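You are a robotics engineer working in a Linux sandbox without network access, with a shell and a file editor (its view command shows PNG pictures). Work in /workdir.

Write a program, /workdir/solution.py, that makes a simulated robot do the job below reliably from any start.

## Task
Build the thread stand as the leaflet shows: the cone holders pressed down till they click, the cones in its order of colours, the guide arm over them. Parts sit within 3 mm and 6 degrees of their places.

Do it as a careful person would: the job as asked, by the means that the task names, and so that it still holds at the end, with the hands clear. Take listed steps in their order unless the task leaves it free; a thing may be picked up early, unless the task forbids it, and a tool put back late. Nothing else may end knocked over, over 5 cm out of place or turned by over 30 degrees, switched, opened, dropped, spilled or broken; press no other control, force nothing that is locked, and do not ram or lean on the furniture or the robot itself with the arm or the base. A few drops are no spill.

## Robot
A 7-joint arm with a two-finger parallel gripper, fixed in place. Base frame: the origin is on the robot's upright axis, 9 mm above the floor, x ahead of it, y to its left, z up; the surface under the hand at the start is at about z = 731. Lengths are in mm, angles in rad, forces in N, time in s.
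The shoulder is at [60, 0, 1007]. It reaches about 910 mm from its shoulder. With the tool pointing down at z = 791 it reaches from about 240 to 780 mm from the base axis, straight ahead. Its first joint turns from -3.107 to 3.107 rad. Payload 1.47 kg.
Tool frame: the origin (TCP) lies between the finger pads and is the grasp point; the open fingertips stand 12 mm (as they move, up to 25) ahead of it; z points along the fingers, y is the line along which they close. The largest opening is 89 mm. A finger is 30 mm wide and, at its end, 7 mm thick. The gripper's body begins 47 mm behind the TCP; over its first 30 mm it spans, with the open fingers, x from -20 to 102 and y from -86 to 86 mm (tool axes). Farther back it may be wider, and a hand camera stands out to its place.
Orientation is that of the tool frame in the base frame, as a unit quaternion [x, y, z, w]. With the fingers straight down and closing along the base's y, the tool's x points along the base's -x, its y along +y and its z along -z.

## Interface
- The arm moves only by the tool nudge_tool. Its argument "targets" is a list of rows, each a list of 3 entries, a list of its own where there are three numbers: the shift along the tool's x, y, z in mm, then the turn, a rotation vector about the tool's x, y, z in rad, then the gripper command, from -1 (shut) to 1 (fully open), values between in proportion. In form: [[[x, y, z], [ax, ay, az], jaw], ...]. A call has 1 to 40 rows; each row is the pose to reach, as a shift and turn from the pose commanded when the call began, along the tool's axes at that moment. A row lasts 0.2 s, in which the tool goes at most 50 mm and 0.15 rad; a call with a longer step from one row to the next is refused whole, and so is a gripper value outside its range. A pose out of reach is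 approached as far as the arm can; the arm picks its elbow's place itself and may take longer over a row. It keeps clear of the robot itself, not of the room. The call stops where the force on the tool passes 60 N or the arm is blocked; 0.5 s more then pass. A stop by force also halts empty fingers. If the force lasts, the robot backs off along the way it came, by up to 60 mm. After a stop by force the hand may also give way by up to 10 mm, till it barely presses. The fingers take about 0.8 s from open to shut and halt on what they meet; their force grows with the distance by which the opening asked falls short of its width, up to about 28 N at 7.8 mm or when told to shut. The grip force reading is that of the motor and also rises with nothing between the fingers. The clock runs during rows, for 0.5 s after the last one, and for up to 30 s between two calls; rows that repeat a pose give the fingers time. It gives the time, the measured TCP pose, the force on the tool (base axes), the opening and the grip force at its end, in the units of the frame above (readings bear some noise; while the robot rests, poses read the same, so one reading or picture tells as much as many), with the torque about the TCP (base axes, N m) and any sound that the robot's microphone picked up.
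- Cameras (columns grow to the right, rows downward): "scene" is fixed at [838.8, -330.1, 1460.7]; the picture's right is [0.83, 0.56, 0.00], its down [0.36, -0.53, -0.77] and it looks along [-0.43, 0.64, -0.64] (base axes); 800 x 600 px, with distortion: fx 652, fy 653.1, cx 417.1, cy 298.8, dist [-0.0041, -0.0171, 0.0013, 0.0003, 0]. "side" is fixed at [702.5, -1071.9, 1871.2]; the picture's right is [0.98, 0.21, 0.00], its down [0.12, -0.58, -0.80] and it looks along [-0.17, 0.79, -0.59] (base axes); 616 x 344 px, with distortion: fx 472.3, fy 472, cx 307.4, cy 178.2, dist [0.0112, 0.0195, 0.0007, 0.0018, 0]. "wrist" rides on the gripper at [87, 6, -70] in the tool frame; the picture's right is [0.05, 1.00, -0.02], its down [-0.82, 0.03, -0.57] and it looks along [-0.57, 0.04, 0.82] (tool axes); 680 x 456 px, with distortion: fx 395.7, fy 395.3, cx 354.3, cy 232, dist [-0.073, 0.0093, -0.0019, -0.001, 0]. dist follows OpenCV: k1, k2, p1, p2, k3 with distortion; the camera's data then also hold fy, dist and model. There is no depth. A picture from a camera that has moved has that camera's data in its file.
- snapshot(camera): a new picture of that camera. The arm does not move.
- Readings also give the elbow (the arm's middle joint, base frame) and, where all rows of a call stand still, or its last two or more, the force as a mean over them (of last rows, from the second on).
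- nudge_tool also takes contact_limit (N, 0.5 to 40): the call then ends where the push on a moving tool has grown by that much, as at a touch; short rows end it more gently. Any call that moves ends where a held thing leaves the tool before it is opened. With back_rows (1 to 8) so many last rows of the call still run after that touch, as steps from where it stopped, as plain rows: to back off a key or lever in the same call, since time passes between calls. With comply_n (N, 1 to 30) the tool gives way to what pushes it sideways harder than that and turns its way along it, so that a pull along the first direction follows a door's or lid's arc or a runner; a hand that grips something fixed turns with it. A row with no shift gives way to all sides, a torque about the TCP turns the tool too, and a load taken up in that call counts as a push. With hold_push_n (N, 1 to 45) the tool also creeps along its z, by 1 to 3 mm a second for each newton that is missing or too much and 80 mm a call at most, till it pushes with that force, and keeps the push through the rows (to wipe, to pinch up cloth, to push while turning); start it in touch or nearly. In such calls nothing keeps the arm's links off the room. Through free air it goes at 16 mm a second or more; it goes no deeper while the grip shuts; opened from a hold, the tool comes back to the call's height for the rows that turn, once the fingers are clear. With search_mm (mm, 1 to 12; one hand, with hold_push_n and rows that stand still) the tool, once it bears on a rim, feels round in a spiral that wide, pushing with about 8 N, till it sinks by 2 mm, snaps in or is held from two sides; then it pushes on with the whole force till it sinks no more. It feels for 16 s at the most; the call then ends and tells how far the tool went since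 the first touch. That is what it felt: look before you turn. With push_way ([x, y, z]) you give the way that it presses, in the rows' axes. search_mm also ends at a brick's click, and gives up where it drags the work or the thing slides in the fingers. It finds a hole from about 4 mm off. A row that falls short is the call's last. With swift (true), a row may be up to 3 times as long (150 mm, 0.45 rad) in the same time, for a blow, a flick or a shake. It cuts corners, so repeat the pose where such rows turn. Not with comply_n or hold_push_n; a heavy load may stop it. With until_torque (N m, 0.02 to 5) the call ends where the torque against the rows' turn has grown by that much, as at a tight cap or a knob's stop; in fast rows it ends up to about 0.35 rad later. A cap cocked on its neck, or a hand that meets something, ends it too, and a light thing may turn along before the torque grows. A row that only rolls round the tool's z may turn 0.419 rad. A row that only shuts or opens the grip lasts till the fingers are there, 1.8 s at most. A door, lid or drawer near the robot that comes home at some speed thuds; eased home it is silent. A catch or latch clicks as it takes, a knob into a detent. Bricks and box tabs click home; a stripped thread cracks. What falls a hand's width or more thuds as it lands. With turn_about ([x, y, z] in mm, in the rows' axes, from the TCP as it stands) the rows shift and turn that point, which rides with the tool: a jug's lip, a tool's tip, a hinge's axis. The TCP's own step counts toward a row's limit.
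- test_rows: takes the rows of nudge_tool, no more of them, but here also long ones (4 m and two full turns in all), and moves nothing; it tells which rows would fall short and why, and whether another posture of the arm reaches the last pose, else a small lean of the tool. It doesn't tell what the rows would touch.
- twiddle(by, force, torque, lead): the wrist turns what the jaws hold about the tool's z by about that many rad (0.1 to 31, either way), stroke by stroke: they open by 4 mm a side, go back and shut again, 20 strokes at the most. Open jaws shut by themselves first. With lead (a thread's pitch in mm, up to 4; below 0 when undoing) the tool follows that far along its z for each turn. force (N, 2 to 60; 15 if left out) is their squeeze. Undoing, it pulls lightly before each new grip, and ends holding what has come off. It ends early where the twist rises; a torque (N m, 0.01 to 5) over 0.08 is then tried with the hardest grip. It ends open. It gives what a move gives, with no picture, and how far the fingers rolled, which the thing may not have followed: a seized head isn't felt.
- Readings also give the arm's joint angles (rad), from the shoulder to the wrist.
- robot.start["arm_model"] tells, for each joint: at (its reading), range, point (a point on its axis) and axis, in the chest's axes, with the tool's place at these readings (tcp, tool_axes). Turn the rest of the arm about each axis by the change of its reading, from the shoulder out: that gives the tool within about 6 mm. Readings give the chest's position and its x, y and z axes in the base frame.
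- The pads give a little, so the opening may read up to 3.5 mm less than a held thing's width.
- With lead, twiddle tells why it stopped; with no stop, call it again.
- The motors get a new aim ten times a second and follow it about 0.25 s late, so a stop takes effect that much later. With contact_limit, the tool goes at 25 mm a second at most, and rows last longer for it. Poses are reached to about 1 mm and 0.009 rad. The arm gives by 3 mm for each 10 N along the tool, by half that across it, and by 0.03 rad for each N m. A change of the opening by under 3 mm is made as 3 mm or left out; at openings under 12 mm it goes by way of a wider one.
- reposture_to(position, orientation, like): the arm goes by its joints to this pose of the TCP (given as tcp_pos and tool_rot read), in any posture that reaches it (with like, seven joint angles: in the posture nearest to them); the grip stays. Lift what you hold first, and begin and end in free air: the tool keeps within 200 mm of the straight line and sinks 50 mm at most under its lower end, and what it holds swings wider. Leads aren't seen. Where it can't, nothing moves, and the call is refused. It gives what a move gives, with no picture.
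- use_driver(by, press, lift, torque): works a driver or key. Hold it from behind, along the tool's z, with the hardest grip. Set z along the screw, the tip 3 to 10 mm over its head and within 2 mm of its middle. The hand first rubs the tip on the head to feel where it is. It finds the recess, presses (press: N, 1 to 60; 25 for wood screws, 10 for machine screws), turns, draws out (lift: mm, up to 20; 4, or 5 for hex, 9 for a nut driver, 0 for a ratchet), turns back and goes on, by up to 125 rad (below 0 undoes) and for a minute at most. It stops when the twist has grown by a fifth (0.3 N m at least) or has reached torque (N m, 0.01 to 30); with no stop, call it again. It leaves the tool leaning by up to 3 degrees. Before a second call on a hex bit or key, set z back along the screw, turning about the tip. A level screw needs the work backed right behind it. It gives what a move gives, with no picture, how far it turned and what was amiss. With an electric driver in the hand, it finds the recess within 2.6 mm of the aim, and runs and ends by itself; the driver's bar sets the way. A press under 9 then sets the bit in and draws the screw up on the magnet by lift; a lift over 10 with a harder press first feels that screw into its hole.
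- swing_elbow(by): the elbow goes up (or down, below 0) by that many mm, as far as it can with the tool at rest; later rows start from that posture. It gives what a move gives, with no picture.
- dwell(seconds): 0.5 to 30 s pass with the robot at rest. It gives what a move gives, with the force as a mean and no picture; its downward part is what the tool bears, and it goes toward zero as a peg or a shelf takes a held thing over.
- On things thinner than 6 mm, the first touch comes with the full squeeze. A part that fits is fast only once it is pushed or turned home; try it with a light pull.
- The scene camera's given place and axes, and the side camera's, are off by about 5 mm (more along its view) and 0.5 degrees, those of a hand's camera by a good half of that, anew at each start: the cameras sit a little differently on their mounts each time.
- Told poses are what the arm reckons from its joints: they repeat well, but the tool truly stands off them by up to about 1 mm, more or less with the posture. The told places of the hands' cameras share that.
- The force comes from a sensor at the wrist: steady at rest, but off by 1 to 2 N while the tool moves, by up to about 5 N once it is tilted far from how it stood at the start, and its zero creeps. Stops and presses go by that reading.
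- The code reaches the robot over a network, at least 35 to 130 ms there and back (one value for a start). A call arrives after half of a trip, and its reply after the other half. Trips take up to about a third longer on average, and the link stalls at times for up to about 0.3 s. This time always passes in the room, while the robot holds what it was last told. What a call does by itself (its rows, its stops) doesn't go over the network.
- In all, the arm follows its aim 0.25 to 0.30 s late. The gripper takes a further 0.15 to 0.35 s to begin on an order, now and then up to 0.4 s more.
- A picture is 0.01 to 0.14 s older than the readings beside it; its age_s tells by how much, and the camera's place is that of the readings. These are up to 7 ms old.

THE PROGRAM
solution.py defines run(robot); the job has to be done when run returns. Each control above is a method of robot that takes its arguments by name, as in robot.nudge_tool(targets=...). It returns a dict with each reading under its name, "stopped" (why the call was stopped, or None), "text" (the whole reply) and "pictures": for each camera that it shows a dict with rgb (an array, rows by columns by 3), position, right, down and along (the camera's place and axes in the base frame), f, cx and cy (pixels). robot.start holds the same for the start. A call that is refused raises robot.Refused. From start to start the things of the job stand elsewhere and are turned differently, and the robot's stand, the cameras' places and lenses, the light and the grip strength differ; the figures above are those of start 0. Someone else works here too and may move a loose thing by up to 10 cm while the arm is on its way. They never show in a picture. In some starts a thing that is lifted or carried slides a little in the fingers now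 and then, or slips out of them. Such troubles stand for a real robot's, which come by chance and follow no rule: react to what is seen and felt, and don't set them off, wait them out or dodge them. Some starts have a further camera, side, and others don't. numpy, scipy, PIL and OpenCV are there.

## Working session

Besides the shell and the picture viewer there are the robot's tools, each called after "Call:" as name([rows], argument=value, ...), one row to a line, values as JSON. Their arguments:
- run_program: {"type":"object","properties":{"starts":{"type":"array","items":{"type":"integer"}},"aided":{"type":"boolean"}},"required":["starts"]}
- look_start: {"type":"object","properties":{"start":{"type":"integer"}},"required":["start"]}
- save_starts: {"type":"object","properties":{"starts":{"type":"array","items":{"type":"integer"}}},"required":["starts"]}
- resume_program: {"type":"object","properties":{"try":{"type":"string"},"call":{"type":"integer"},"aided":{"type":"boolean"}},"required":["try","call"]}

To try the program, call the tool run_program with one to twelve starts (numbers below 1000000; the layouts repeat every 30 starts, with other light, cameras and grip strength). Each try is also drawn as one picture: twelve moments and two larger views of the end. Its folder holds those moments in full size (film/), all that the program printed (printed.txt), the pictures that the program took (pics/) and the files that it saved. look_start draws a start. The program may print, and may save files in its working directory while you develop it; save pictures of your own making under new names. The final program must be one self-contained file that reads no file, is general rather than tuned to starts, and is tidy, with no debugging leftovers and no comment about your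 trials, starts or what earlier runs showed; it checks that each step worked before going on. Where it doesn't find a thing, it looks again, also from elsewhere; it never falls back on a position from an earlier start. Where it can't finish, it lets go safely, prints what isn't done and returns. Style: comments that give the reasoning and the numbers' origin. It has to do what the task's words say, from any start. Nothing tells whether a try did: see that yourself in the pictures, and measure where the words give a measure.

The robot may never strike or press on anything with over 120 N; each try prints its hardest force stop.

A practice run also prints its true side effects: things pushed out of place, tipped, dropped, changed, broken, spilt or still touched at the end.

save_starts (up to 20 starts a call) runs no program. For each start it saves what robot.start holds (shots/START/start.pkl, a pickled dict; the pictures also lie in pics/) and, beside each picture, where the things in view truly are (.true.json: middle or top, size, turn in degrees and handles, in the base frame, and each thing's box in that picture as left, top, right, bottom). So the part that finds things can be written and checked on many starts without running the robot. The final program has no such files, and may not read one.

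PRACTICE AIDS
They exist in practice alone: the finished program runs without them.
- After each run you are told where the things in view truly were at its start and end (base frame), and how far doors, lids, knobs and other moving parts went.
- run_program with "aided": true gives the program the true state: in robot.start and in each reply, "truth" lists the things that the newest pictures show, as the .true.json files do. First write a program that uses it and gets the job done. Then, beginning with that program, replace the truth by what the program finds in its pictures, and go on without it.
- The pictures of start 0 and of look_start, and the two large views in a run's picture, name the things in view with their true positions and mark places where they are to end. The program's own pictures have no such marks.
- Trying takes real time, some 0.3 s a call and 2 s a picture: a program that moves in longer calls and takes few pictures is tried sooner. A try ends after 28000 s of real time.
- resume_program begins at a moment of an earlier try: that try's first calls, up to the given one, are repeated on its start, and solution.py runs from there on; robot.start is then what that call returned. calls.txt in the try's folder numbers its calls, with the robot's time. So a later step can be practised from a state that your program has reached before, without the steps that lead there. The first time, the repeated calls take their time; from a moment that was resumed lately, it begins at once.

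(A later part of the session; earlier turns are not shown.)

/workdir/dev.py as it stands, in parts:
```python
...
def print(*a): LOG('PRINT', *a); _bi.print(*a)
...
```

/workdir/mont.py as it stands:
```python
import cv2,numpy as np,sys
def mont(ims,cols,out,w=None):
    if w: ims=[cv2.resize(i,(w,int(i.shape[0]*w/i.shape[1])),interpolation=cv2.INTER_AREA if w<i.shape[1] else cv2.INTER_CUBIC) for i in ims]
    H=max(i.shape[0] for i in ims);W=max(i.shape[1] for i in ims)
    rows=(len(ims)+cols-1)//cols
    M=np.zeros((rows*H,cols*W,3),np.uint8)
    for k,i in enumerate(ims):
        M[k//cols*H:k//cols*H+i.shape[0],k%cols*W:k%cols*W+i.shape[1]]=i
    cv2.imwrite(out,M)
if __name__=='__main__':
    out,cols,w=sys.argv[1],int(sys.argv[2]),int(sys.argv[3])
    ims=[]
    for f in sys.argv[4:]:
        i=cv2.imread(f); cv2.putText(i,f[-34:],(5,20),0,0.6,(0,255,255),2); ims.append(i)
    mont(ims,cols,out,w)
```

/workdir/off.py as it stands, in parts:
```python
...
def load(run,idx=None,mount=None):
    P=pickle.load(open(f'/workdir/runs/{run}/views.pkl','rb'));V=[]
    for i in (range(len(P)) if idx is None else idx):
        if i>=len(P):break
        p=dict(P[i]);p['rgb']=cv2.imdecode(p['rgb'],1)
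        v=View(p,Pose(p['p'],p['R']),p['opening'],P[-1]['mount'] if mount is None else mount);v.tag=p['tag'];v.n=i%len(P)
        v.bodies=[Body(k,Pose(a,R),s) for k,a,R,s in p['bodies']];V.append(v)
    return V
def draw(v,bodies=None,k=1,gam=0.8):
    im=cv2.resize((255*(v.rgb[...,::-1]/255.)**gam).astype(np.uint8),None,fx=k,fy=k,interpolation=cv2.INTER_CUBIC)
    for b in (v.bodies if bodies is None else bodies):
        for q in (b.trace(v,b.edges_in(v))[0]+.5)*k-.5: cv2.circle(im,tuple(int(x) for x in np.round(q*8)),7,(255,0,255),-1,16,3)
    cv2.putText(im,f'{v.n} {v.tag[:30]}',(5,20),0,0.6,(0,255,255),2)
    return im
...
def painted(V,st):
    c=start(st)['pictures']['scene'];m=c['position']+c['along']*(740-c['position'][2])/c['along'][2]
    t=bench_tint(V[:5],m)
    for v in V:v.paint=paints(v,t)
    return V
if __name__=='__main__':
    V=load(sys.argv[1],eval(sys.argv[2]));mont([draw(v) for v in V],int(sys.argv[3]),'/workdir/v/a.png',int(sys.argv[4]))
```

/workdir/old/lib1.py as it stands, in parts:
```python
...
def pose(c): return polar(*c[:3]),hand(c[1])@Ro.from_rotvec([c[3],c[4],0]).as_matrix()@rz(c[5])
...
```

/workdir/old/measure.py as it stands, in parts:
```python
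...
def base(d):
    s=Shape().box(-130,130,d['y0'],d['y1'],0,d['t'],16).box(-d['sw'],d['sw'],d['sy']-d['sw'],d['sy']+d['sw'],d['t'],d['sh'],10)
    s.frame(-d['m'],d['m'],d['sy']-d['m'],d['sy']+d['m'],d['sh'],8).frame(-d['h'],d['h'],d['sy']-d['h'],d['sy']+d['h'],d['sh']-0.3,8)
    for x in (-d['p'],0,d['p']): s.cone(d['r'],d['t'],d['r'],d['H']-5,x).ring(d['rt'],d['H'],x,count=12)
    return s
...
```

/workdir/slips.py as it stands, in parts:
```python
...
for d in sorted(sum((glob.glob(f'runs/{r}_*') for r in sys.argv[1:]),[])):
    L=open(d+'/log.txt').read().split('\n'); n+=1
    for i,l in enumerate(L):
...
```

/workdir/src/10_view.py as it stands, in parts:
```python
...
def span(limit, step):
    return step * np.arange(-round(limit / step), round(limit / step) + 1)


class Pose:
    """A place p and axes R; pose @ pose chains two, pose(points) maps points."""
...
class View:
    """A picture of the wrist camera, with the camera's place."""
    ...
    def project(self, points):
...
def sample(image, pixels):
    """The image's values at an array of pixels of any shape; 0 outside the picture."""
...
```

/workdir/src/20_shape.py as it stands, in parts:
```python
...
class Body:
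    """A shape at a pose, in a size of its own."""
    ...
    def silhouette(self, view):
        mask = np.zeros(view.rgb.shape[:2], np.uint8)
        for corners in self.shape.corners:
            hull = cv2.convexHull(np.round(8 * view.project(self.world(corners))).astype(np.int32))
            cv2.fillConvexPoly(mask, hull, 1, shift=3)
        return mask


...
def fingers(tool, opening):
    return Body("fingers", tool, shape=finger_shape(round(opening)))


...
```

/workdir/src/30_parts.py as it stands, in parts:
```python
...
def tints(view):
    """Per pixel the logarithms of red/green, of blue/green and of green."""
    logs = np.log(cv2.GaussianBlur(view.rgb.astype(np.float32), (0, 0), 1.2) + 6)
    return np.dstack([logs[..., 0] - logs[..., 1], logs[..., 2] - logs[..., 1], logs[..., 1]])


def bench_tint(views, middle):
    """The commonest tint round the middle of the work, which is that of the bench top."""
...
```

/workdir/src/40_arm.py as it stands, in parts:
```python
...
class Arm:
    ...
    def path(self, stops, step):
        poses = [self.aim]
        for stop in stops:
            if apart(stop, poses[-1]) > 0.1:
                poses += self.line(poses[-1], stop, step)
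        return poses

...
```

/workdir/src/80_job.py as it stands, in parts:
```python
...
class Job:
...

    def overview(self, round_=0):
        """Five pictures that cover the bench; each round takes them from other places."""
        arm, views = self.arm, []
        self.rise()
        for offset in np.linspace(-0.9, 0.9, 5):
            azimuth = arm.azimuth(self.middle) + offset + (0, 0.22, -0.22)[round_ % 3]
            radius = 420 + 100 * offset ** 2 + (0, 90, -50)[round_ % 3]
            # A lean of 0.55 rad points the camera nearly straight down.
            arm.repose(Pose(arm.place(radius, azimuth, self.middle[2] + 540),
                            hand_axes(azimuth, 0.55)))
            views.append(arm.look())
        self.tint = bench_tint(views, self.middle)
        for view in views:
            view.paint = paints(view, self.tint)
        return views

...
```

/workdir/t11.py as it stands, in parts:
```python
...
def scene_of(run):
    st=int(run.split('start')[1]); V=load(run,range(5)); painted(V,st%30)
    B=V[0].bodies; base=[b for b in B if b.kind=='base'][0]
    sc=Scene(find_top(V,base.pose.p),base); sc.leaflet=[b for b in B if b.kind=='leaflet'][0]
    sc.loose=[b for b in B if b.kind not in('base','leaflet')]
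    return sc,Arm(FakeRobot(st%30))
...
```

Call:
run_program(starts=[135,139,141,142,143,144,145,146,147,148])

```text
start 135: the program ran to its end; ended at 598 s after 286 calls; force stops 0; side effects: none; picture: runs/038_start135/film.png
truly, at the start (base frame, mm): spool dish middle [378.0, 202.0, 740.0], turned 173.0 degrees; spool cushion middle [408.0, 412.0, 739.0], turned -138.0 degrees; gold topstitch cone middle [433.0, -215.0, 789.0], turned -11.0 degrees; spool dish middle [497.0, 228.0, 740.0], turned 2.0 degrees; spool cushion middle [643.0, 174.0, 739.0], turned -101.0 degrees; rust topstitch cone middle [520.0, -220.0, 789.0], turned -22.0 degrees; spool dish middle [353.0, 86.0, 740.0], turned -117.0 degrees; spool cushion middle [308.0, 394.0, 739.0], turned 110.0 degrees; navy topstitch cone middle [664.0, -93.0, 789.0], turned -51.0 degrees; square mast middle [617.0, -205.0, 870.0], turned -67.0 degrees; thread guide arm middle [579.0, 338.0, 750.0], turned -74.0 degrees; cone holder middle [399.0, -351.0, 756.0], turned -54.0 degrees; cone holder middle [391.0, -13.0, 756.0], turned 176.0 degrees; cone holder middle [724.0, -308.0, 756.0], turned 110.0 degrees; thread stand base middle [523.0, 18.0, 782.0], turned -82.0 degrees; mast rest middle [617.0, -205.0, 753.0], turned -69.0 degrees
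truly, at the end (base frame, mm): spool dish middle [501.0, 15.0, 754.0], turned 63.0 degrees; spool cushion middle [488.0, 105.0, 757.0], turned 87.0 degrees; gold topstitch cone middle [487.0, 107.0, 818.0], turned -64.0 degrees; spool dish middle [488.0, 105.0, 754.0], turned -109.0 degrees; spool cushion middle [514.0, -77.0, 757.0], turned 126.0 degrees; rust topstitch cone middle [500.0, 16.0, 818.0], turned -79.0 degrees; spool dish middle [513.0, -76.0, 754.0], turned 145.0 degrees; spool cushion middle [501.0, 15.0, 757.0], turned -16.0 degrees; navy topstitch cone middle [514.0, -75.0, 818.0], turned -125.0 degrees; square mast middle [562.0, 23.0, 876.0], turned -172.0 degrees; thread guide arm middle [531.0, 19.0, 992.0], turned -82.0 degrees; cone holder middle [488.0, 106.0, 784.0], turned -91.0 degrees; cone holder middle [500.0, 15.0, 784.0], turned 122.0 degrees; cone holder middle [513.0, -76.0, 784.0], turned -12.0 degrees; thread stand base middle [523.0, 18.0, 782.0], turned -82.0 degrees; thread stand leaflet middle [839.0, 75.0, 867.0], turned -87.0 degrees
The thread stand is built.

start 139: the program ran to its end; ended at 1214 s after 504 calls; force stops 0; side effects: none; picture: runs/038_start139/film.png
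truly, at the start (base frame, mm): spool dish middle [744.0, 176.0, 743.0], turned 154.0 degrees; spool cushion middle [528.0, 449.0, 743.0], turned -158.0 degrees; gold topstitch cone middle [555.0, -350.0, 793.0], turned 67.0 degrees; spool dish middle [554.0, 293.0, 743.0], turned 5.0 degrees; spool cushion middle [442.0, 238.0, 743.0], turned 120.0 degrees; rust topstitch cone middle [782.0, -155.0, 793.0], turned 117.0 degrees; spool dish middle [453.0, 516.0, 743.0], turned -168.0 degrees; spool cushion middle [439.0, 121.0, 743.0], turned 28.0 degrees; navy topstitch cone middle [718.0, -9.0, 793.0], turned -152.0 degrees; square mast middle [654.0, -174.0, 875.0], turned -153.0 degrees; thread guide arm middle [709.0, 479.0, 753.0], turned -161.0 degrees; cone holder middle [746.0, -406.0, 759.0], turned -61.0 degrees; cone holder middle [433.0, -88.0, 759.0], turned -43.0 degrees; cone holder middle [776.0, -268.0, 759.0], turned -81.0 degrees; thread stand base middle [602.0, 69.0, 786.0], turned -93.0 degrees
truly, at the end (base frame, mm): spool dish middle [573.0, -22.0, 758.0], turned 105.0 degrees; spool cushion middle [585.0, 163.0, 761.0], turned 44.0 degrees; gold topstitch cone middle [585.0, 163.0, 822.0], turned 28.0 degrees; spool dish middle [584.0, 163.0, 758.0], turned -120.0 degrees; spool cushion middle [580.0, 70.0, 761.0], turned 13.0 degrees; rust topstitch cone middle [579.0, 71.0, 822.0], turned 79.0 degrees; spool dish middle [580.0, 71.0, 758.0], turned 46.0 degrees; spool cushion middle [574.0, -23.0, 761.0], turned -62.0 degrees; navy topstitch cone middle [574.0, -21.0, 822.0], turned 110.0 degrees; square mast middle [641.0, 67.0, 881.0], turned 86.0 degrees; thread guide arm middle [607.0, 69.0, 998.0], turned -94.0 degrees;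 cone holder middle [579.0, 70.0, 788.0], turned -117.0 degrees; cone holder middle [584.0, 163.0, 789.0], turned -115.0 degrees; cone holder middle [574.0, -22.0, 789.0], turned 155.0 degrees; thread stand base middle [602.0, 69.0, 786.0], turned -93.0 degrees; thread stand leaflet middle [925.0, 159.0, 870.0], turned -80.0 degrees
cushion: it slipped out of the fingers
cone holder: it slipped out of the fingers
gold cone: it slipped out of the fingers
gold cone: it slipped out of the fingers
navy cone: it slipped out of the fingers
navy cone: it slipped out of the fingers
The thread stand is built.

start 141: the program ran to its end; ended at 621 s after 289 calls; force stops 0; side effects: none; picture: runs/038_start141/film.png
truly, at the start (base frame, mm): spool dish middle [352.0, 256.0, 750.0], turned -51.0 degrees; spool cushion middle [444.0, 209.0, 750.0], turned 157.0 degrees; gold topstitch cone middle [799.0, -116.0, 799.0], turned -30.0 degrees; spool dish middle [169.0, 477.0, 750.0], turned -97.0 degrees; spool cushion middle [243.0, 415.0, 750.0], turned -65.0 degrees; rust topstitch cone middle [520.0, 151.0, 799.0], turned 131.0 degrees; spool dish middle [283.0, 355.0, 750.0], turned 89.0 degrees; spool cushion middle [190.0, 645.0, 750.0], turned -153.0 degrees; navy topstitch cone middle [669.0, 16.0, 799.0], turned -142.0 degrees; square mast middle [751.0, 175.0, 879.0], turned 61.0 degrees; thread guide arm middle [359.0, 550.0, 760.0], turned 12.0 degrees; cone holder middle [670.0, -126.0, 766.0], turned 100.0 degrees; cone holder middle [548.0, 6.0, 766.0], turned -73.0 degrees; cone holder middle [853.0, 150.0, 766.0], turned -164.0 degrees
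truly, at the end (base frame, mm): spool dish middle [482.0, 333.0, 764.0], turned -129.0 degrees; spool cushion middle [625.0, 222.0, 768.0], turned -34.0 degrees; gold topstitch cone middle [482.0, 332.0, 828.0], turned -58.0 degrees; spool dish middle [553.0, 278.0, 764.0], turned 148.0 degrees; spool cushion middle [483.0, 333.0, 768.0], turned -165.0 degrees; rust topstitch cone middle [554.0, 277.0, 828.0], turned 74.0 degrees; spool dish middle [625.0, 222.0, 764.0], turned -36.0 degrees; spool cushion middle [553.0, 277.0, 768.0], turned 76.0 degrees; navy topstitch cone middle [625.0, 221.0, 827.0], turned 179.0 degrees; square mast middle [591.0, 325.0, 885.0], turned 52.0 degrees; thread guide arm middle [571.0, 299.0, 999.0], turned -38.0 degrees; cone holder middle [482.0, 333.0, 795.0], turned 82.0 degrees; cone holder middle [554.0, 277.0, 795.0], turned -79.0 degrees; cone holder middle [626.0, 222.0, 794.0], turned 99.0 degrees; thread stand leaflet middle [746.0, 434.0, 877.0], turned -52.0 degrees; thread stand base middle [568.0, 295.0, 792.0], turned -38.0 degrees
The thread stand is built.

start 142: the program ran to its end; ended at 787 s after 280 calls; force stops 0; side effects: none; picture: runs/038_start142/film.png
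truly, at the start (base frame, mm): spool dish middle [394.0, 453.0, 751.0], turned 34.0 degrees; spool cushion middle [426.0, 169.0, 750.0], turned 76.0 degrees; gold topstitch cone middle [304.0, -356.0, 799.0], turned -154.0 degrees; spool dish middle [303.0, 107.0, 751.0], turned 68.0 degrees; spool cushion middle [322.0, -124.0, 750.0], turned 80.0 degrees; rust topstitch cone middle [544.0, -387.0, 799.0], turned -7.0 degrees; spool dish middle [531.0, 176.0, 751.0], turned -61.0 degrees; spool cushion middle [344.0, 200.0, 750.0], turned -44.0 degrees; navy topstitch cone middle [336.0, -226.0, 799.0], turned -166.0 degrees; square mast middle [454.0, -285.0, 877.0], turned 87.0 degrees; thread guide arm middle [659.0, 345.0, 761.0], turned 137.0 degrees; cone holder middle [606.0, -28.0, 766.0], turned 9.0 degrees; cone holder middle [589.0, -216.0, 766.0], turned -41.0 degrees; cone holder middle [481.0, -415.0, 766.0], turned 123.0 degrees; thread stand base middle [471.0, -38.0, 792.0], turned -84.0 degrees; mast rest middle [454.0, -285.0, 763.0], turned -93.0 degrees
truly, at the end (base frame, mm): spool dish middle [449.0, -40.0, 765.0], turned -102.0 degrees; spool cushion middle [426.0, 169.0, 750.0], turned 76.0 degrees; gold topstitch cone middle [304.0, -356.0, 799.0], turned -154.0 degrees; spool dish middle [303.0, 107.0, 751.0], turned 68.0 degrees; spool cushion middle [322.0, -124.0, 750.0], turned 80.0 degrees; rust topstitch cone middle [544.0, -387.0, 799.0], turned -7.0 degrees; spool dish middle [439.0, 49.0, 765.0], turned -162.0 degrees; spool cushion middle [344.0, 200.0, 750.0], turned -44.0 degrees; navy topstitch cone middle [336.0, -226.0, 799.0], turned -166.0 degrees; square mast middle [454.0, -285.0, 877.0], turned 87.0 degrees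; thread guide arm middle [659.0, 345.0, 761.0], turned 137.0 degrees; cone holder middle [606.0, -28.0, 766.0], turned 9.0 degrees; cone holder middle [589.0, -216.0, 766.0], turned -41.0 degrees; cone holder middle [481.0, -415.0, 766.0], turned 123.0 degrees
dish: no picture shows it
dish: the picture doesn't show the dish as it was thought to lie
dish: no picture shows it
dish: the picture doesn't show the dish as it was thought to lie
dish: the fingers closed to 0 mm, not on its 59 mm
dish: no picture shows it
dish: the picture doesn't show the dish as it was thought to lie
dish: it lies where the hand can't take it
dish: no picture shows it
dish: the picture doesn't show the dish as it was thought to lie
dish: the picture doesn't show the dish as it was thought to lie
dish: no picture shows it
Stopped: no picture shows it. Not mounted: dish, cushion, cushion, cushion, cone holder, cone holder, cone holder, gold cone, rust cone, navy cone, mast, guide arm.

start 143: the program ran to its end; ended at 602 s after 272 calls; force stops 0; side effects: none; picture: runs/038_start143/film.png
truly, at the start (base frame, mm): spool dish middle [325.0, 377.0, 754.0], turned -17.0 degrees; spool cushion middle [308.0, 479.0, 753.0], turned 132.0 degrees; gold topstitch cone middle [522.0, -213.0, 802.0], turned 159.0 degrees; spool dish middle [337.0, 220.0, 754.0], turned 65.0 degrees; spool cushion middle [399.0, 775.0, 753.0], turned -124.0 degrees; rust topstitch cone middle [356.0, 121.0, 802.0], turned 37.0 degrees; spool dish middle [347.0, 639.0, 754.0], turned 178.0 degrees; spool cushion middle [444.0, 645.0, 753.0], turned -31.0 degrees; navy topstitch cone middle [618.0, 111.0, 802.0], turned 96.0 degrees; square mast middle [709.0, 100.0, 880.0],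 turned 64.0 degrees; thread guide arm middle [610.0, 504.0, 764.0], turned -87.0 degrees; cone holder middle [383.0, -19.0, 769.0], turned 174.0 degrees; cone holder middle [622.0, -141.0, 769.0], turned 36.0 degrees; cone holder middle [290.0, -87.0, 769.0], turned -135.0 degrees; thread stand base middle [481.0, 255.0, 795.0], turned -81.0 degrees
truly, at the end (base frame, mm): spool dish middle [447.0, 340.0, 768.0], turned -154.0 degrees; spool cushion middle [446.0, 340.0, 771.0], turned 4.0 degrees; gold topstitch cone middle [447.0, 340.0, 829.0], turned 102.0 degrees; spool dish middle [474.0, 164.0, 767.0], turned -98.0 degrees; spool cushion middle [474.0, 164.0, 771.0], turned 62.0 degrees; rust topstitch cone middle [460.0, 251.0, 829.0], turned -67.0 degrees; spool dish middle [460.0, 252.0, 767.0], turned 30.0 degrees; spool cushion middle [460.0, 252.0, 771.0], turned -171.0 degrees; navy topstitch cone middle [475.0, 165.0, 829.0], turned -11.0 degrees; square mast middle [518.0, 261.0, 886.0], turned 9.0 degrees; thread guide arm middle [486.0, 256.0, 997.0], turned -81.0 degrees; cone holder middle [446.0, 340.0, 797.0], turned 95.0 degrees; cone holder middle [460.0, 252.0, 797.0], turned -30.0 degrees; cone holder middle [474.0, 164.0, 797.0], turned 167.0 degrees; thread stand base middle [481.0, 255.0, 795.0], turned -81.0 degrees; thread stand leaflet middle [817.0, 354.0, 881.0], turned -81.0 degrees
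The thread stand is built.

start 144: the program ran to its end; ended at 1073 s after 401 calls; force stops 0; side effects: none; picture: runs/038_start144/film.png
truly, at the start (base frame, mm): spool dish middle [525.0, 319.0, 743.0], turned -98.0 degrees; spool cushion middle [414.0, 130.0, 743.0], turned -16.0 degrees; gold topstitch cone middle [703.0, 82.0, 790.0], turned 119.0 degrees; spool dish middle [404.0, 24.0, 743.0], turned -154.0 degrees; spool cushion middle [444.0, 318.0, 743.0], turned 176.0 degrees; rust topstitch cone middle [565.0, -217.0, 790.0], turned 93.0 degrees; spool dish middle [502.0, 525.0, 743.0], turned 93.0 degrees; spool cushion middle [645.0, 243.0, 743.0], turned -137.0 degrees; navy topstitch cone middle [393.0, -118.0, 790.0], turned -122.0 degrees; square mast middle [663.0, -221.0, 866.0], turned 125.0 degrees; thread guide arm middle [678.0, 465.0, 753.0], turned -135.0 degrees; cone holder middle [490.0, -293.0, 758.0], turned 137.0 degrees; cone holder middle [551.0, -485.0, 758.0], turned 159.0 degrees; cone holder middle [346.0, -303.0, 758.0], turned 147.0 degrees; thread stand base middle [551.0, 17.0, 783.0], turned -89.0 degrees; mast rest middle [658.0, -199.0, 755.0], turned -87.0 degrees
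truly, at the end (base frame, mm): spool dish middle [528.0, 103.0, 757.0], turned 138.0 degrees; spool cushion middle [530.0, 18.0, 760.0], turned -115.0 degrees; gold topstitch cone middle [703.0, 82.0, 790.0], turned 119.0 degrees; spool dish middle [531.0, -69.0, 757.0], turned 101.0 degrees; spool cushion middle [530.0, -69.0, 760.0], turned 50.0 degrees; rust topstitch cone middle [565.0, -217.0, 790.0], turned 93.0 degrees; spool dish middle [530.0, 17.0, 757.0], turned -46.0 degrees; spool cushion middle [529.0, 103.0, 760.0], turned 133.0 degrees; navy topstitch cone middle [393.0, -118.0, 790.0], turned -122.0 degrees; square mast middle [663.0, -221.0, 866.0], turned 125.0 degrees; thread guide arm middle [678.0, 465.0, 753.0], turned -135.0 degrees; cone holder middle [529.0, 103.0, 785.0], turned 81.0 degrees; cone holder middle [530.0, 17.0, 785.0], turned 113.0 degrees; cone holder middle [346.0, -303.0, 758.0], turned 147.0 degrees
cone holder: no picture shows it
cone holder: it lies where the hand can't take it
cone holder: no picture shows it
cone holder: no picture shows it
cone holder: it lies where the hand can't take it
cone holder: no picture shows it
cone holder: no picture shows it
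cone holder: it lies where the hand can't take it
cone holder: no picture shows it
cone holder: no picture shows it
cone holder: it lies where the hand can't take it
cone holder: no picture shows it
Stopped: no picture shows it. Not mounted: cone holder, gold cone, rust cone, navy cone, mast, guide arm.

start 145: the program ran to its end; ended at 686 s after 303 calls; force stops 0; side effects: none; picture: runs/038_start145/film.png
truly, at the start (base frame, mm): spool dish middle [498.0, 530.0, 740.0], turned 91.0 degrees; spool cushion middle [109.0, 507.0, 739.0], turned -55.0 degrees; gold topstitch cone middle [683.0, -60.0, 786.0], turned 43.0 degrees; spool dish middle [101.0, 649.0, 740.0], turned -22.0 degrees; spool cushion middle [282.0, 311.0, 739.0], turned -145.0 degrees; rust topstitch cone middle [585.0, 58.0, 786.0], turned 55.0 degrees; spool dish middle [220.0, 450.0, 740.0], turned 114.0 degrees; spool cushion middle [319.0, 441.0, 739.0], turned 1.0 degrees; navy topstitch cone middle [619.0, 367.0, 786.0], turned 28.0 degrees; square mast middle [696.0, 153.0, 862.0], turned -73.0 degrees; thread guide arm middle [273.0, 617.0, 749.0], turned -32.0 degrees; cone holder middle [459.0, 87.0, 754.0], turned 98.0 degrees; cone holder middle [823.0, 170.0, 754.0], turned -166.0 degrees; cone holder middle [836.0, 63.0, 754.0], turned -101.0 degrees
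truly, at the end (base frame, mm): spool dish middle [455.0, 247.0, 753.0], turned -99.0 degrees; spool cushion middle [471.0, 418.0, 756.0], turned 125.0 degrees; gold topstitch cone middle [470.0, 420.0, 813.0], turned -47.0 degrees; spool dish middle [471.0, 419.0, 753.0], turned 158.0 degrees; spool cushion middle [463.0, 332.0, 756.0], turned 72.0 degrees; rust topstitch cone middle [462.0, 332.0, 813.0], turned -47.0 degrees; spool dish middle [462.0, 332.0, 753.0], turned -51.0 degrees; spool cushion middle [454.0, 246.0, 756.0], turned -158.0 degrees; navy topstitch cone middle [455.0, 248.0, 813.0], turned -100.0 degrees; square mast middle [520.0, 327.0, 868.0], turned 175.0 degrees; thread guide arm middle [489.0, 330.0, 977.0], turned -95.0 degrees; cone holder middle [470.0, 418.0, 781.0], turned -26.0 degrees; cone holder middle [455.0, 246.0, 781.0], turned 41.0 degrees; cone holder middle [463.0, 332.0, 781.0], turned 158.0 degrees; thread stand base middle [484.0, 330.0, 779.0], turned -95.0 degrees; thread stand leaflet middle [653.0, 615.0, 867.0], turned -53.0 degrees
guide arm: it jams above its seat
The thread stand is built.

start 146: the program ran to its end; ended at 658 s after 339 calls; force stops 0; side effects: none; picture: runs/038_start146/film.png
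truly, at the start (base frame, mm): spool dish middle [367.0, 201.0, 742.0], turned -129.0 degrees; spool cushion middle [405.0, 91.0, 742.0], turned -43.0 degrees; gold topstitch cone middle [628.0, -146.0, 791.0], turned 62.0 degrees; spool dish middle [319.0, 48.0, 742.0], turned 55.0 degrees; spool cushion middle [630.0, 46.0, 742.0], turned 93.0 degrees; rust topstitch cone middle [451.0, -385.0, 791.0], turned -144.0 degrees; spool dish middle [311.0, 263.0, 742.0], turned 124.0 degrees; spool cushion middle [333.0, -138.0, 742.0], turned 98.0 degrees; navy topstitch cone middle [405.0, -489.0, 791.0], turned 82.0 degrees; square mast middle [700.0, -260.0, 870.0], turned -12.0 degrees; thread guide arm middle [463.0, 328.0, 752.0], turned -119.0 degrees; cone holder middle [342.0, -306.0, 758.0], turned -166.0 degrees; cone holder middle [336.0, -406.0, 758.0], turned 82.0 degrees; cone holder middle [628.0, -416.0, 758.0], turned 128.0 degrees; thread stand base middle [486.0, -118.0, 784.0], turned -71.0 degrees; thread stand leaflet middle [792.0, 66.0, 869.0], turned -79.0 degrees
truly, at the end (base frame, mm): spool dish middle [495.0, -211.0, 756.0], turned 125.0 degrees; spool cushion middle [436.0, -40.0, 760.0], turned -96.0 degrees; gold topstitch cone middle [628.0, -146.0, 791.0], turned 62.0 degrees; spool dish middle [436.0, -40.0, 756.0], turned -26.0 degrees; spool cushion middle [465.0, -125.0, 760.0], turned 62.0 degrees; rust topstitch cone middle [451.0, -385.0, 791.0], turned -144.0 degrees; spool dish middle [465.0, -125.0, 756.0], turned 69.0 degrees; spool cushion middle [295.0, -94.0, 742.0], turned 97.0 degrees; navy topstitch cone middle [405.0, -489.0, 791.0], turned 82.0 degrees; square mast middle [700.0, -260.0, 870.0], turned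 -12.0 degrees; thread guide arm middle [463.0, 328.0, 752.0], turned -119.0 degrees; cone holder middle [342.0, -306.0, 758.0], turned -166.0 degrees; cone holder middle [336.0, -406.0, 758.0], turned 82.0 degrees; cone holder middle [628.0, -416.0, 758.0], turned 128.0 degrees; thread stand base middle [486.0, -118.0, 784.0], turned -71.0 degrees
cushion: the picture doesn't show the cushion as it was thought to lie
cushion: no picture shows it
cushion: no picture shows it
cushion: no picture shows it
cushion: no picture shows it
cushion: no picture shows it
cushion: the picture doesn't show the cushion as it was thought to lie
cushion: no picture shows it
cushion: no picture shows it
cushion: the picture doesn't show the cushion as it was thought to lie
cushion: no picture shows it
cushion: no picture shows it
cushion: the picture doesn't show the cushion as it was thought to lie
Stopped: the picture doesn't show the cushion as it was thought to lie. Not mounted: cushion, cone holder, cone holder, cone holder, gold cone, rust cone, navy cone, mast, guide arm.

start 147: the program ran to its end; ended at 596 s after 279 calls; force stops 0; side effects: none; picture: runs/038_start147/film.png
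truly, at the start (base frame, mm): spool dish middle [365.0, 199.0, 738.0], turned -32.0 degrees; spool cushion middle [-38.0, 493.0, 737.0], turned -74.0 degrees; gold topstitch cone middle [424.0, 117.0, 784.0], turned 112.0 degrees; spool dish middle [64.0, 553.0, 738.0], turned -179.0 degrees; spool cushion middle [227.0, 372.0, 737.0], turned -92.0 degrees; rust topstitch cone middle [586.0, 115.0, 784.0], turned -89.0 degrees; spool dish middle [155.0, 312.0, 738.0], turned 151.0 degrees; spool cushion middle [-6.0, 654.0, 737.0], turned -117.0 degrees; navy topstitch cone middle [537.0, 22.0, 784.0], turned -154.0 degrees; square mast middle [601.0, 253.0, 858.0], turned -152.0 degrees; thread guide arm middle [240.0, 647.0, 747.0], turned 146.0 degrees; cone holder middle [396.0, 509.0, 753.0], turned 72.0 degrees; cone holder middle [621.0, 407.0, 753.0], turned -153.0 degrees; cone holder middle [487.0, 221.0, 753.0], turned -48.0 degrees; thread stand base middle [388.0, 385.0, 777.0], turned -39.0 degrees; mast rest middle [580.0, 268.0, 750.0], turned 9.0 degrees
truly, at the end (base frame, mm): spool dish middle [441.0, 315.0, 751.0], turned -59.0 degrees; spool cushion middle [441.0, 315.0, 754.0], turned 163.0 degrees; gold topstitch cone middle [309.0, 422.0, 810.0], turned 57.0 degrees; spool dish middle [309.0, 422.0, 751.0], turned 53.0 degrees; spool cushion middle [309.0, 422.0, 754.0], turned 158.0 degrees; rust topstitch cone middle [374.0, 370.0, 810.0], turned -143.0 degrees; spool dish middle [375.0, 370.0, 751.0], turned 41.0 degrees; spool cushion middle [376.0, 370.0, 754.0], turned 110.0 degrees; navy topstitch cone middle [440.0, 316.0, 810.0], turned 164.0 degrees; square mast middle [410.0, 413.0, 863.0], turned 141.0 degrees; thread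 guide arm middle [391.0, 389.0, 970.0], turned -39.0 degrees; cone holder middle [375.0, 369.0, 780.0], turned -16.0 degrees; cone holder middle [309.0, 422.0, 779.0], turned 128.0 degrees; cone holder middle [441.0, 316.0, 779.0], turned -129.0 degrees; thread stand base middle [388.0, 385.0, 777.0], turned -39.0 degrees; mast rest middle [580.0, 268.0, 750.0], turned 9.0 degrees
The thread stand is built.

start 148: the program ran to its end; ended at 608 s after 278 calls; force stops 0; side effects: none; picture: runs/038_start148/film.png
truly, at the start (base frame, mm): spool dish middle [508.0, 425.0, 741.0], turned 156.0 degrees; spool cushion middle [208.0, 358.0, 740.0], turned 156.0 degrees; gold topstitch cone middle [768.0, 184.0, 786.0], turned 24.0 degrees; spool dish middle [0.0, 610.0, 741.0], turned 101.0 degrees; spool cushion middle [248.0, 487.0, 740.0], turned 84.0 degrees; rust topstitch cone middle [436.0, 131.0, 786.0], turned -97.0 degrees; spool dish middle [129.0, 725.0, 741.0], turned 41.0 degrees; spool cushion middle [54.0, 448.0, 740.0], turned 85.0 degrees; navy topstitch cone middle [241.0, 265.0, 786.0], turned 160.0 degrees; square mast middle [651.0, 205.0, 859.0], turned 20.0 degrees; thread guide arm middle [267.0, 575.0, 750.0], turned 125.0 degrees; cone holder middle [729.0, -61.0, 755.0], turned -75.0 degrees; cone holder middle [370.0, 128.0, 755.0], turned -162.0 degrees; cone holder middle [576.0, 19.0, 755.0], turned -37.0 degrees; thread stand base middle [425.0, 336.0, 779.0], turned -43.0 degrees
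truly, at the end (base frame, mm): spool dish middle [411.0, 322.0, 754.0], turned 100.0 degrees; spool cushion middle [471.0, 264.0, 757.0], turned 33.0 degrees; gold topstitch cone middle [351.0, 378.0, 811.0], turned -34.0 degrees; spool dish middle [350.0, 380.0, 754.0], turned -38.0 degrees; spool cushion middle [411.0, 322.0, 757.0], turned -25.0 degrees; rust topstitch cone middle [410.0, 322.0, 811.0], turned -159.0 degrees; spool dish middle [470.0, 265.0, 754.0], turned -88.0 degrees; spool cushion middle [351.0, 380.0, 757.0], turned -61.0 degrees; navy topstitch cone middle [471.0, 264.0, 811.0], turned 61.0 degrees; square mast middle [449.0, 362.0, 864.0], turned -44.0 degrees; thread guide arm middle [428.0, 340.0, 969.0], turned -44.0 degrees; cone holder middle [350.0, 379.0, 781.0], turned -112.0 degrees; cone holder middle [471.0, 265.0, 781.0], turned -3.0 degrees; cone holder middle [410.0, 322.0, 781.0], turned -83.0 degrees; thread stand base middle [424.0, 337.0, 779.0], turned -44.0 degrees; thread stand leaflet middle [614.0, 589.0, 868.0], turned -32.0 degrees
The thread stand is built.
```

```bash
cd /workdir; sed -n 1,66p src/50_bench.py; sed -n '/^def slide_onto/,$p' src/30_parts.py; cat > t32.py <<'E'
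from t11 import *
ims=[]
for run in ('038_start142','038_start144','038_start146'):
    sc,arm=scene_of(run); V=load(run,[1,2,3]); print(sc.bounds.round())
    for v in V:
        im=draw(v)
        for poly,col in((sc.top,(0,255,0)),(sc.bounds,(0,0,255))):
            p=np.array(poly).reshape(-1,2); q=np.vstack([np.linspace(a,b,60) for a,b in zip(p,np.roll(p,1,0))])
            for x in v.project(np.c_[q,np.full(len(q),sc.floor)]): cv2.circle(im,tuple(int(t) for t in x),2,col,-1)
        ims.append(im)
mont(ims,3,'v/a.png',640)
E
python3 t32.py
```

```text
# ---------------------------------------------------------------- what stands where on the bench

def yaws_of(kind):
    return np.arange(0, SYMMETRY.get(kind, 0.01), np.pi / 24)


def find_top(views, middle):
    """The outline of the bench top, as far as the pictures show it."""
    x, y = np.meshgrid(span(900, 5), span(900, 5))
    points = middle + np.dstack([x, y, 0 * x])
    votes, looks = np.zeros((2,) + x.shape)
    for view in views:
        pixels = view.project(points)
        free = 1 - cv2.dilate(fingers(view.tool, view.opening).silhouette(view), np.ones((9, 9)))
        looks += sample(free, pixels)
        votes += sample(free * view.paint["bench"].astype(np.float32), pixels)
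    # Opening removes the patches of floor that have a like tint.
    mask = cv2.morphologyEx((votes > 0.85 * looks).astype(np.uint8), cv2.MORPH_OPEN, np.ones((5, 5)))
    _, labels, stats, _ = cv2.connectedComponentsWithStats(mask)
    # The things on it may cut the top in pieces.
    areas = stats[1:, cv2.CC_STAT_AREA]
    top = np.isin(labels, 1 + np.flatnonzero(areas > 0.2 * areas.max()))
    return cv2.convexHull(points[top][:, :2].astype(np.float32))


def within(outline, point):
    """How far the point lies inside the outline."""
    return cv2.pointPolygonTest(outline, (float(point[0]), float(point[1])), True)


def find_base(views, rough_z, wanted):
    """The base, which also gives the bench's height and the set's size; None if not seen."""
    found = [(score, body, view) for view in views for scale in (0.95, 1.02, 1.09, 1.16)
             for score, body in spot(view, Body("base", Pose([0, 0, rough_z]), scale),
                                     yaws_of("base"), wanted)]
    if not found:
        return None
    # The best picture is one that shows all of it, near its middle.
    _, base, view = max(found, key=lambda f: f[0] - norm(f[2].project(f[1].middle())
                                                         - f[2].centre) / 1500)
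    # The silhouette fits both ways round; the edges of pins and socket tell which is right.
    trials = [refine(trial, [view], [8, 8, 0, 0, 0, 0.1, 0.05], reaches=(6, 4, 3, 2))
              for half in (0, np.pi)
              for trial in scan(base, [view], [about_z(half + a) for a in span(0.09, 0.03)],
                                lattice(span(8, 2), span(8, 2), [0]), pivot=base.middle(),
                                blur=2.5, keep=2)]
    base = max(trials, key=lambda b: support(b, [view]))
    # One picture can't tell near and small from far and large; the others can.
    eye = view.camera.p
    trials = [Body("base", Pose(eye + k * (base.pose.p - eye), base.pose.R), k * base.scale)
              for k in 1 + span(0.07, 0.005)]
    base = max(trials, key=lambda b: support(b, views))
    base = refine(base, views, [8, 8, 8, 0, 0, 0.05, 0.03])
    return base if support(base, views) > 0.3 else None


def track(body, view, others=(), shift=4.0, spin=0.0):
    """The body fitted afresh, as it stands on the bench within this shift and turn."""
    grid, others = span(shift, min(1.5, shift / 3)), in_the_way(body, [view], others)
    turns = [about_z(a) for a in span(spin, 0.02)]
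    trials = scan(body, [view], turns, lattice(grid, grid, [0]), others, body.middle(), keep=3)
    slack = [2, 2, 0, 0, 0, 0.02 * (body.kind in SYMMETRY or spin > 0), 0]
    trials = [refine(b, [view], slack, others) for b in (body, *trials)]
    # A shadow's edge may fit as well as the part's; of like fits the nearer is the likelier.
    return max(trials, key=lambda b: support(b, [view], others)
               - 0.08 * norm(b.middle() - body.middle()) / shift)
def slide_onto(body, view, paint, pad):
    """Slide the body over the bench to where its silhouette is fullest of its paint and the
    band round it emptiest. paint is the map padded by pad px. Gives (score, body)."""
    pixels = view.project(body.corners())
    reach = int(np.clip(0.35 * np.ptp(pixels, axis=0).max(), 8, 60))
    band = max(3, reach // 5)
    low = np.floor(pixels.min(axis=0)).astype(int) - band - 1
    high = np.ceil(pixels.max(axis=0)).astype(int) + band + 1
    if np.any(low - reach < -pad) or np.any(high + reach > view.size + pad):
        return 0.0, body
    layers = []
    for corners in body.shape.corners:
        hull = cv2.convexHull((8 * (view.project(body.world(corners)) - low)).astype(np.int32))
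        layers.append(cv2.fillConvexPoly(np.zeros((high - low)[::-1], np.uint8), hull, 1, shift=3))
    inner = np.max(layers, axis=0)
    outer = cv2.dilate(inner, cv2.getStructuringElement(cv2.MORPH_ELLIPSE, (2 * band + 1,) * 2))
    outer -= inner
    if body.kind in CONES:
        inner -= layers[-1]     # the tube's end has another colour than the thread
    template = (inner / max(inner.sum(), 1) - 0.8 * outer / outer.sum()).astype(np.float32)
    (x0, y0), (x1, y1) = low - reach + pad, high + reach + pad
    _, score, _, at = cv2.minMaxLoc(cv2.matchTemplate(paint[y0:y1, x0:x1], template, cv2.TM_CCORR))
    middle = body.middle()
    there = view.hit(view.rays(view.project(middle) + np.array(at) - reach), middle[2])[0]
    return score, body.moved(body.pose.shifted(there - middle))


def spot(view, model, yaws, wanted, others=()):
    """Where the picture may show this model, turned by any of the yaws: [(score, body)].

    wanted(point) limits the search. The model's pose gives its height and how it lies.
    """
    pad, paint = 400, view.paint[PAINT[model.kind]].astype(np.float32)
    # What is hidden or outside the picture speaks neither for a part nor against it.
    hidden = cv2.dilate(np.max([b.silhouette(view) for b in
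                                [fingers(view.tool, view.opening), *others]], axis=0),
                        np.ones((9, 9))) > 0
    paint[hidden] = 0
    height = model.middle()[2]
    girth = {"guide": 25, "base": 150}.get(model.kind, 40)
    sigma = 0.25 * girth * view.focal[0] / max(view.camera.p[2] - height, 100)
    soft = cv2.GaussianBlur(cv2.resize(paint, None, fx=0.25, fy=0.25, interpolation=cv2.INTER_AREA),
                            (0, 0), sigma / 4)
    peaks = (soft >= cv2.dilate(soft, np.ones((2 * int(sigma / 4) + 3,) * 2))) & (soft > 0.3)
    seeds = np.argwhere(peaks)[np.argsort(-soft[peaks])][:, ::-1] * 4 + 1.5
    paint[hidden] = 0.4
    paint = np.pad(paint, pad, constant_values=0.4)
    found = []
    for seed in view.hit(view.rays(seeds), height) if len(seeds) else ():
        if not wanted(seed) or any(s > 0.6 and b.distance(seed[None])[0] < 15 for s, b in found):
            continue
        trials = []
        for yaw in yaws:
            body = model.moved(Pose(model.pose.p, about_z(yaw) @ model.pose.R))
            trials.append(slide_onto(body.moved(body.pose.shifted(seed - body.middle())),
                                     view, paint, pad))
        # A second slide, now that the silhouette is drawn from the right viewpoint.
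        trials = sorted(trials, key=lambda t: -t[0])[:4]
        found.append(max((slide_onto(b, view, paint, pad) for _, b in trials), key=lambda t: t[0]))
    return sorted([(s, b) for s, b in found if s > 0.35 and wanted(b.middle())],
                  key=lambda t: -t[0])


[[ 342.  589.]
 [ 424. -728.]
 [ 728. -709.]
 [ 646.  608.]]
[[ 249.  636.]
 [ 417. -648.]
 [1025. -568.]
 [ 857.  715.]]
[[ 208.  482.]
 [ 413. -794.]
 [1018. -697.]
 [ 813.  579.]]
```

View /workdir/v/a.png

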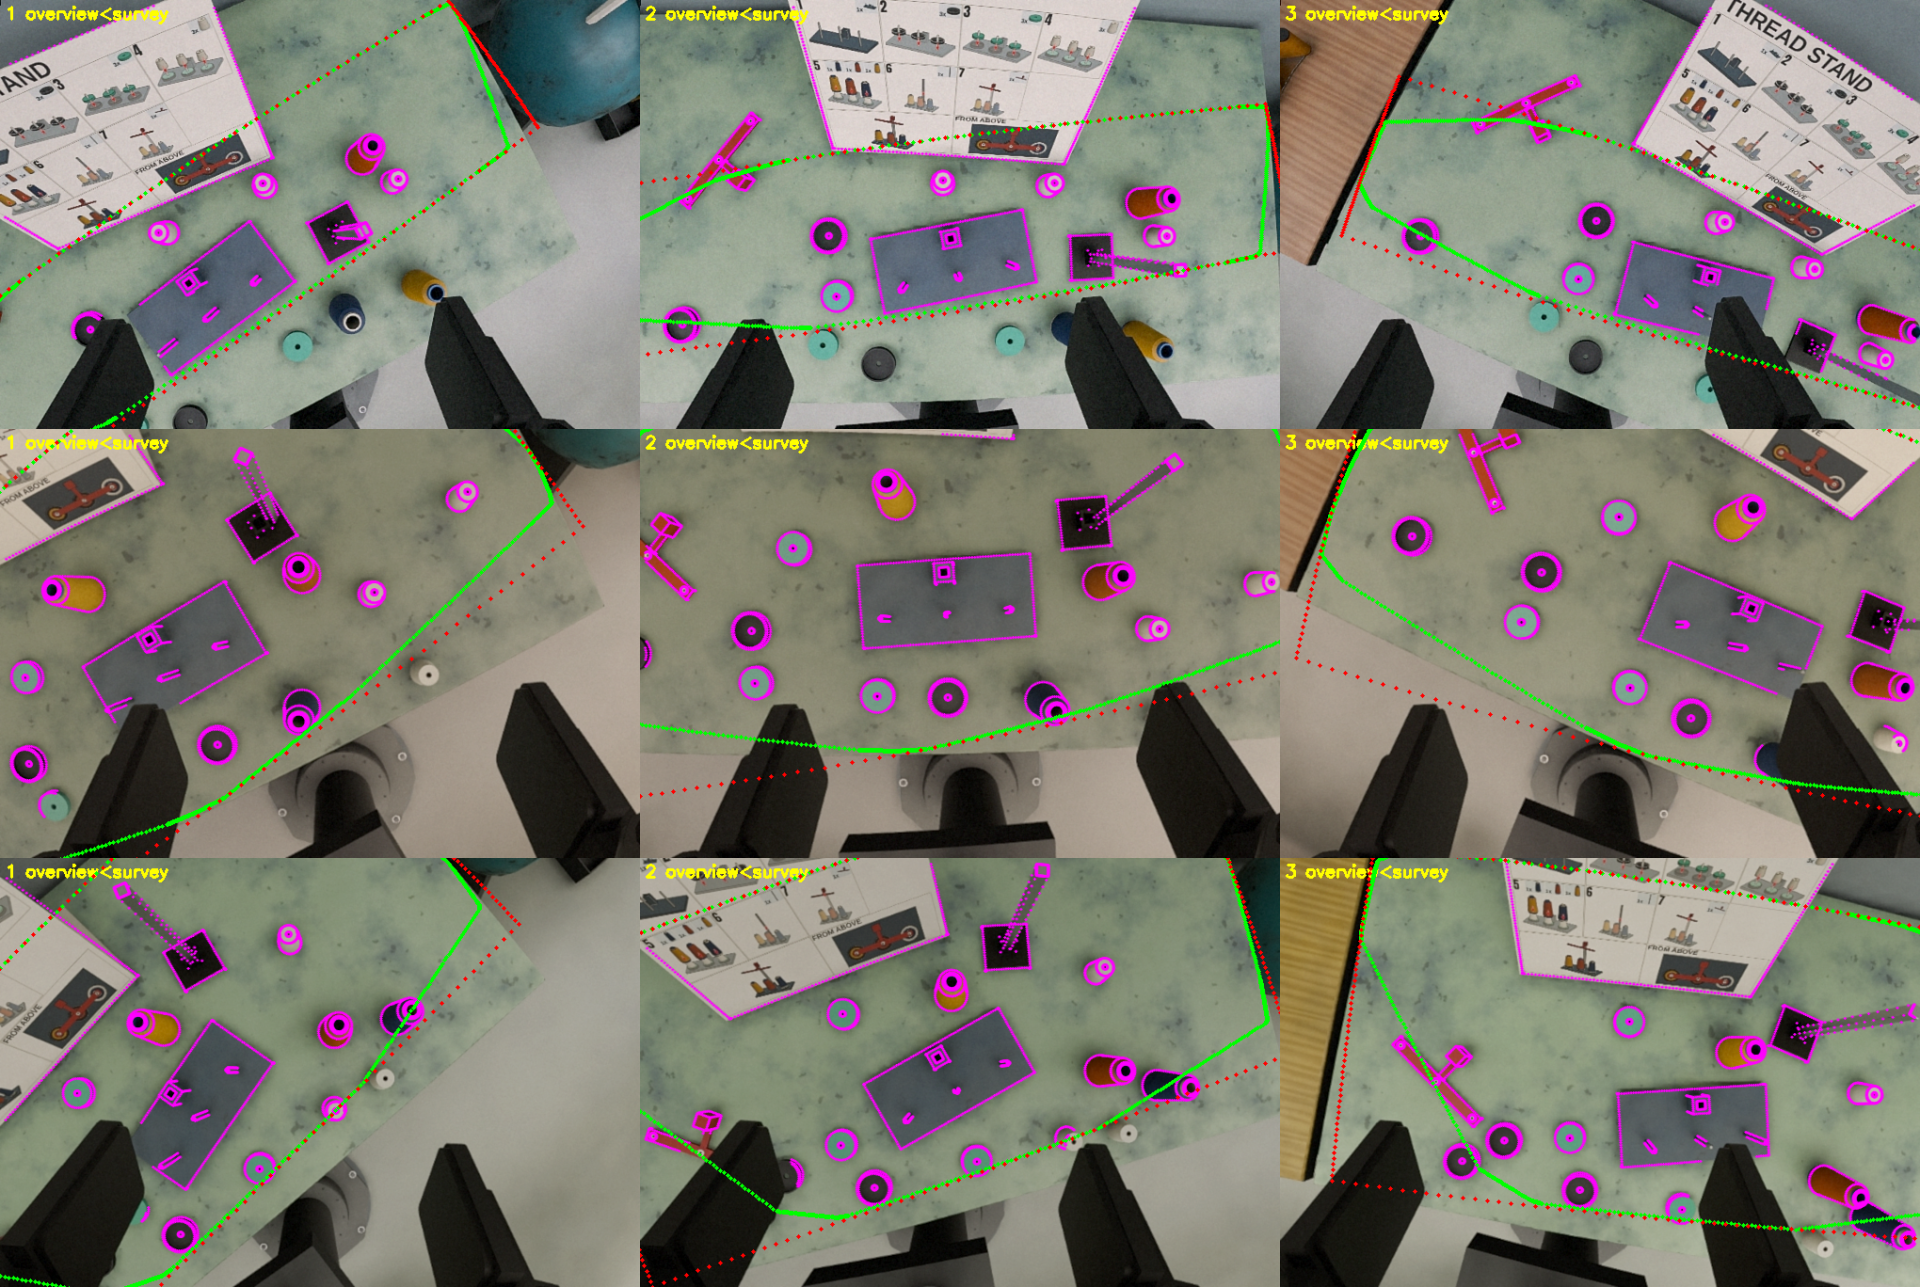

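```bash
cd /workdir; sed -n '/^def tints/,/^def paints/p' src/30_parts.py; sed -n '/^def bench_tint/,/^def /p' src/*.py; cat > t33.py <<'E'
from off import *
import os
RUNS={}
for r in sorted(glob.glob('runs/0[1-9][0-9]_*')):
    if int(r[5:8])>=17 and os.path.exists(r+'/views.pkl') and 'overview' in ''.join(open(r+'/log.txt').readlines()[:4]): RUNS[int(r.split('start')[1])]=r[5:]
def survey_views(st):
    f=f'v/sv{st}.pkl'
    if not os.path.exists(f):
        P=pickle.load(open(f'runs/{RUNS[st]}/views.pkl','rb')); m=P[-1]['mount']; P=P[:5]
        for p in P: p['mount']=m
        pickle.dump(P,open(f,'wb'))
    V=[]
    for i,p in enumerate(pickle.load(open(f,'rb'))):
        p['rgb']=cv2.imdecode(p['rgb'],1); v=View(p,Pose(p['p'],p['R']),p['opening'],p['mount']);v.tag=str(st);v.n=i
        v.bodies=[Body(k,Pose(a,R),s) for k,a,R,s in p['bodies']];V.append(v)
    return painted(V,st%30)
if __name__=='__main__':
    print(len(RUNS),sorted(RUNS)); ims=[]
    for st in sorted(RUNS)[-24:]:
        V=survey_views(st); base=[b for b in V[0].bodies if b.kind=='base'][0]
        x,y=np.meshgrid(span(900,5),span(900,5)); pts=base.pose.p+np.dstack([x,y,0*x]); S=[]
        for v in V:
            px=v.project(pts); free=1-cv2.dilate(fingers(v.tool,v.opening).silhouette(v),np.ones((9,9)))
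            t=sample(tints(v).astype(np.float32),px); t[sample(free,px)<1]=np.nan; S.append(t)
        t=np.nan_to_num(np.nanmedian(S,axis=0)); tint=bench_tint(V,base.pose.p)
        g=-(t[...,0]+t[...,1]-tint.sum())/2
        im=cv2.applyColorMap(np.clip(160+g*800,0,255).astype(np.uint8),cv2.COLORMAP_TURBO); cv2.putText(im,f'{st} {tint.round(2)}',(5,20),0,.6,(255,255,255),2); ims.append(im)
    mont(ims,6,'v/a.png',330)
E
python3 t33.py 2>&1 | grep -v Warn
```

```text
def tints(view):
    """Per pixel the logarithms of red/green, of blue/green and of green."""
    logs = np.log(cv2.GaussianBlur(view.rgb.astype(np.float32), (0, 0), 1.2) + 6)
    return np.dstack([logs[..., 0] - logs[..., 1], logs[..., 2] - logs[..., 1], logs[..., 1]])


def bench_tint(views, middle):
    """The commonest tint round the middle of the work, which is that of the bench top."""
    points = middle + lattice(span(300, 6), span(300, 6), [0])
    values = []
    for view in views:
        pixels = view.project(points)
        values.append(sample(tints(view), pixels[view.inside(pixels)])[:, :2])
    values = np.vstack(values)
    # The top is greener than the floor and the leaflet, so the search begins on the green side.
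    tint = np.median(values[values.sum(axis=1) < np.median(values.sum(axis=1))], axis=0)
    for _ in range(5):
        tint = np.median(values[norm(values - tint) < 0.05], axis=0)
    return tint


def paints(view, tint):
def bench_tint(views, middle):
    """The commonest tint round the middle of the work, which is that of the bench top."""
    points = middle + lattice(span(300, 6), span(300, 6), [0])
    values = []
    for view in views:
        pixels = view.project(points)
        values.append(sample(tints(view), pixels[view.inside(pixels)])[:, :2])
    values = np.vstack(values)
    # The top is greener than the floor and the leaflet, so the search begins on the green side.
    tint = np.median(values[values.sum(axis=1) < np.median(values.sum(axis=1))], axis=0)
    for _ in range(5):
        tint = np.median(values[norm(values - tint) < 0.05], axis=0)
    return tint


def paints(view, tint):
  t=np.nan_to_num(np.nanmedian(S,axis=0)); tint=bench_tint(V,base.pose.p)
65 [1, 2, 3, 4, 5, 6, 7, 9, 10, 11, 12, 13, 14, 15, 16, 17, 18, 19, 20, 21, 22, 23, 24, 25, 26, 27, 28, 29, 36, 39, 41, 50, 65, 79, 89, 100, 120, 121, 122, 123, 124, 125, 126, 127, 128, 129, 130, 131, 132, 133, 134, 135, 136, 137, 138, 139, 140, 141, 142, 143, 144, 145, 146, 147, 148]
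```

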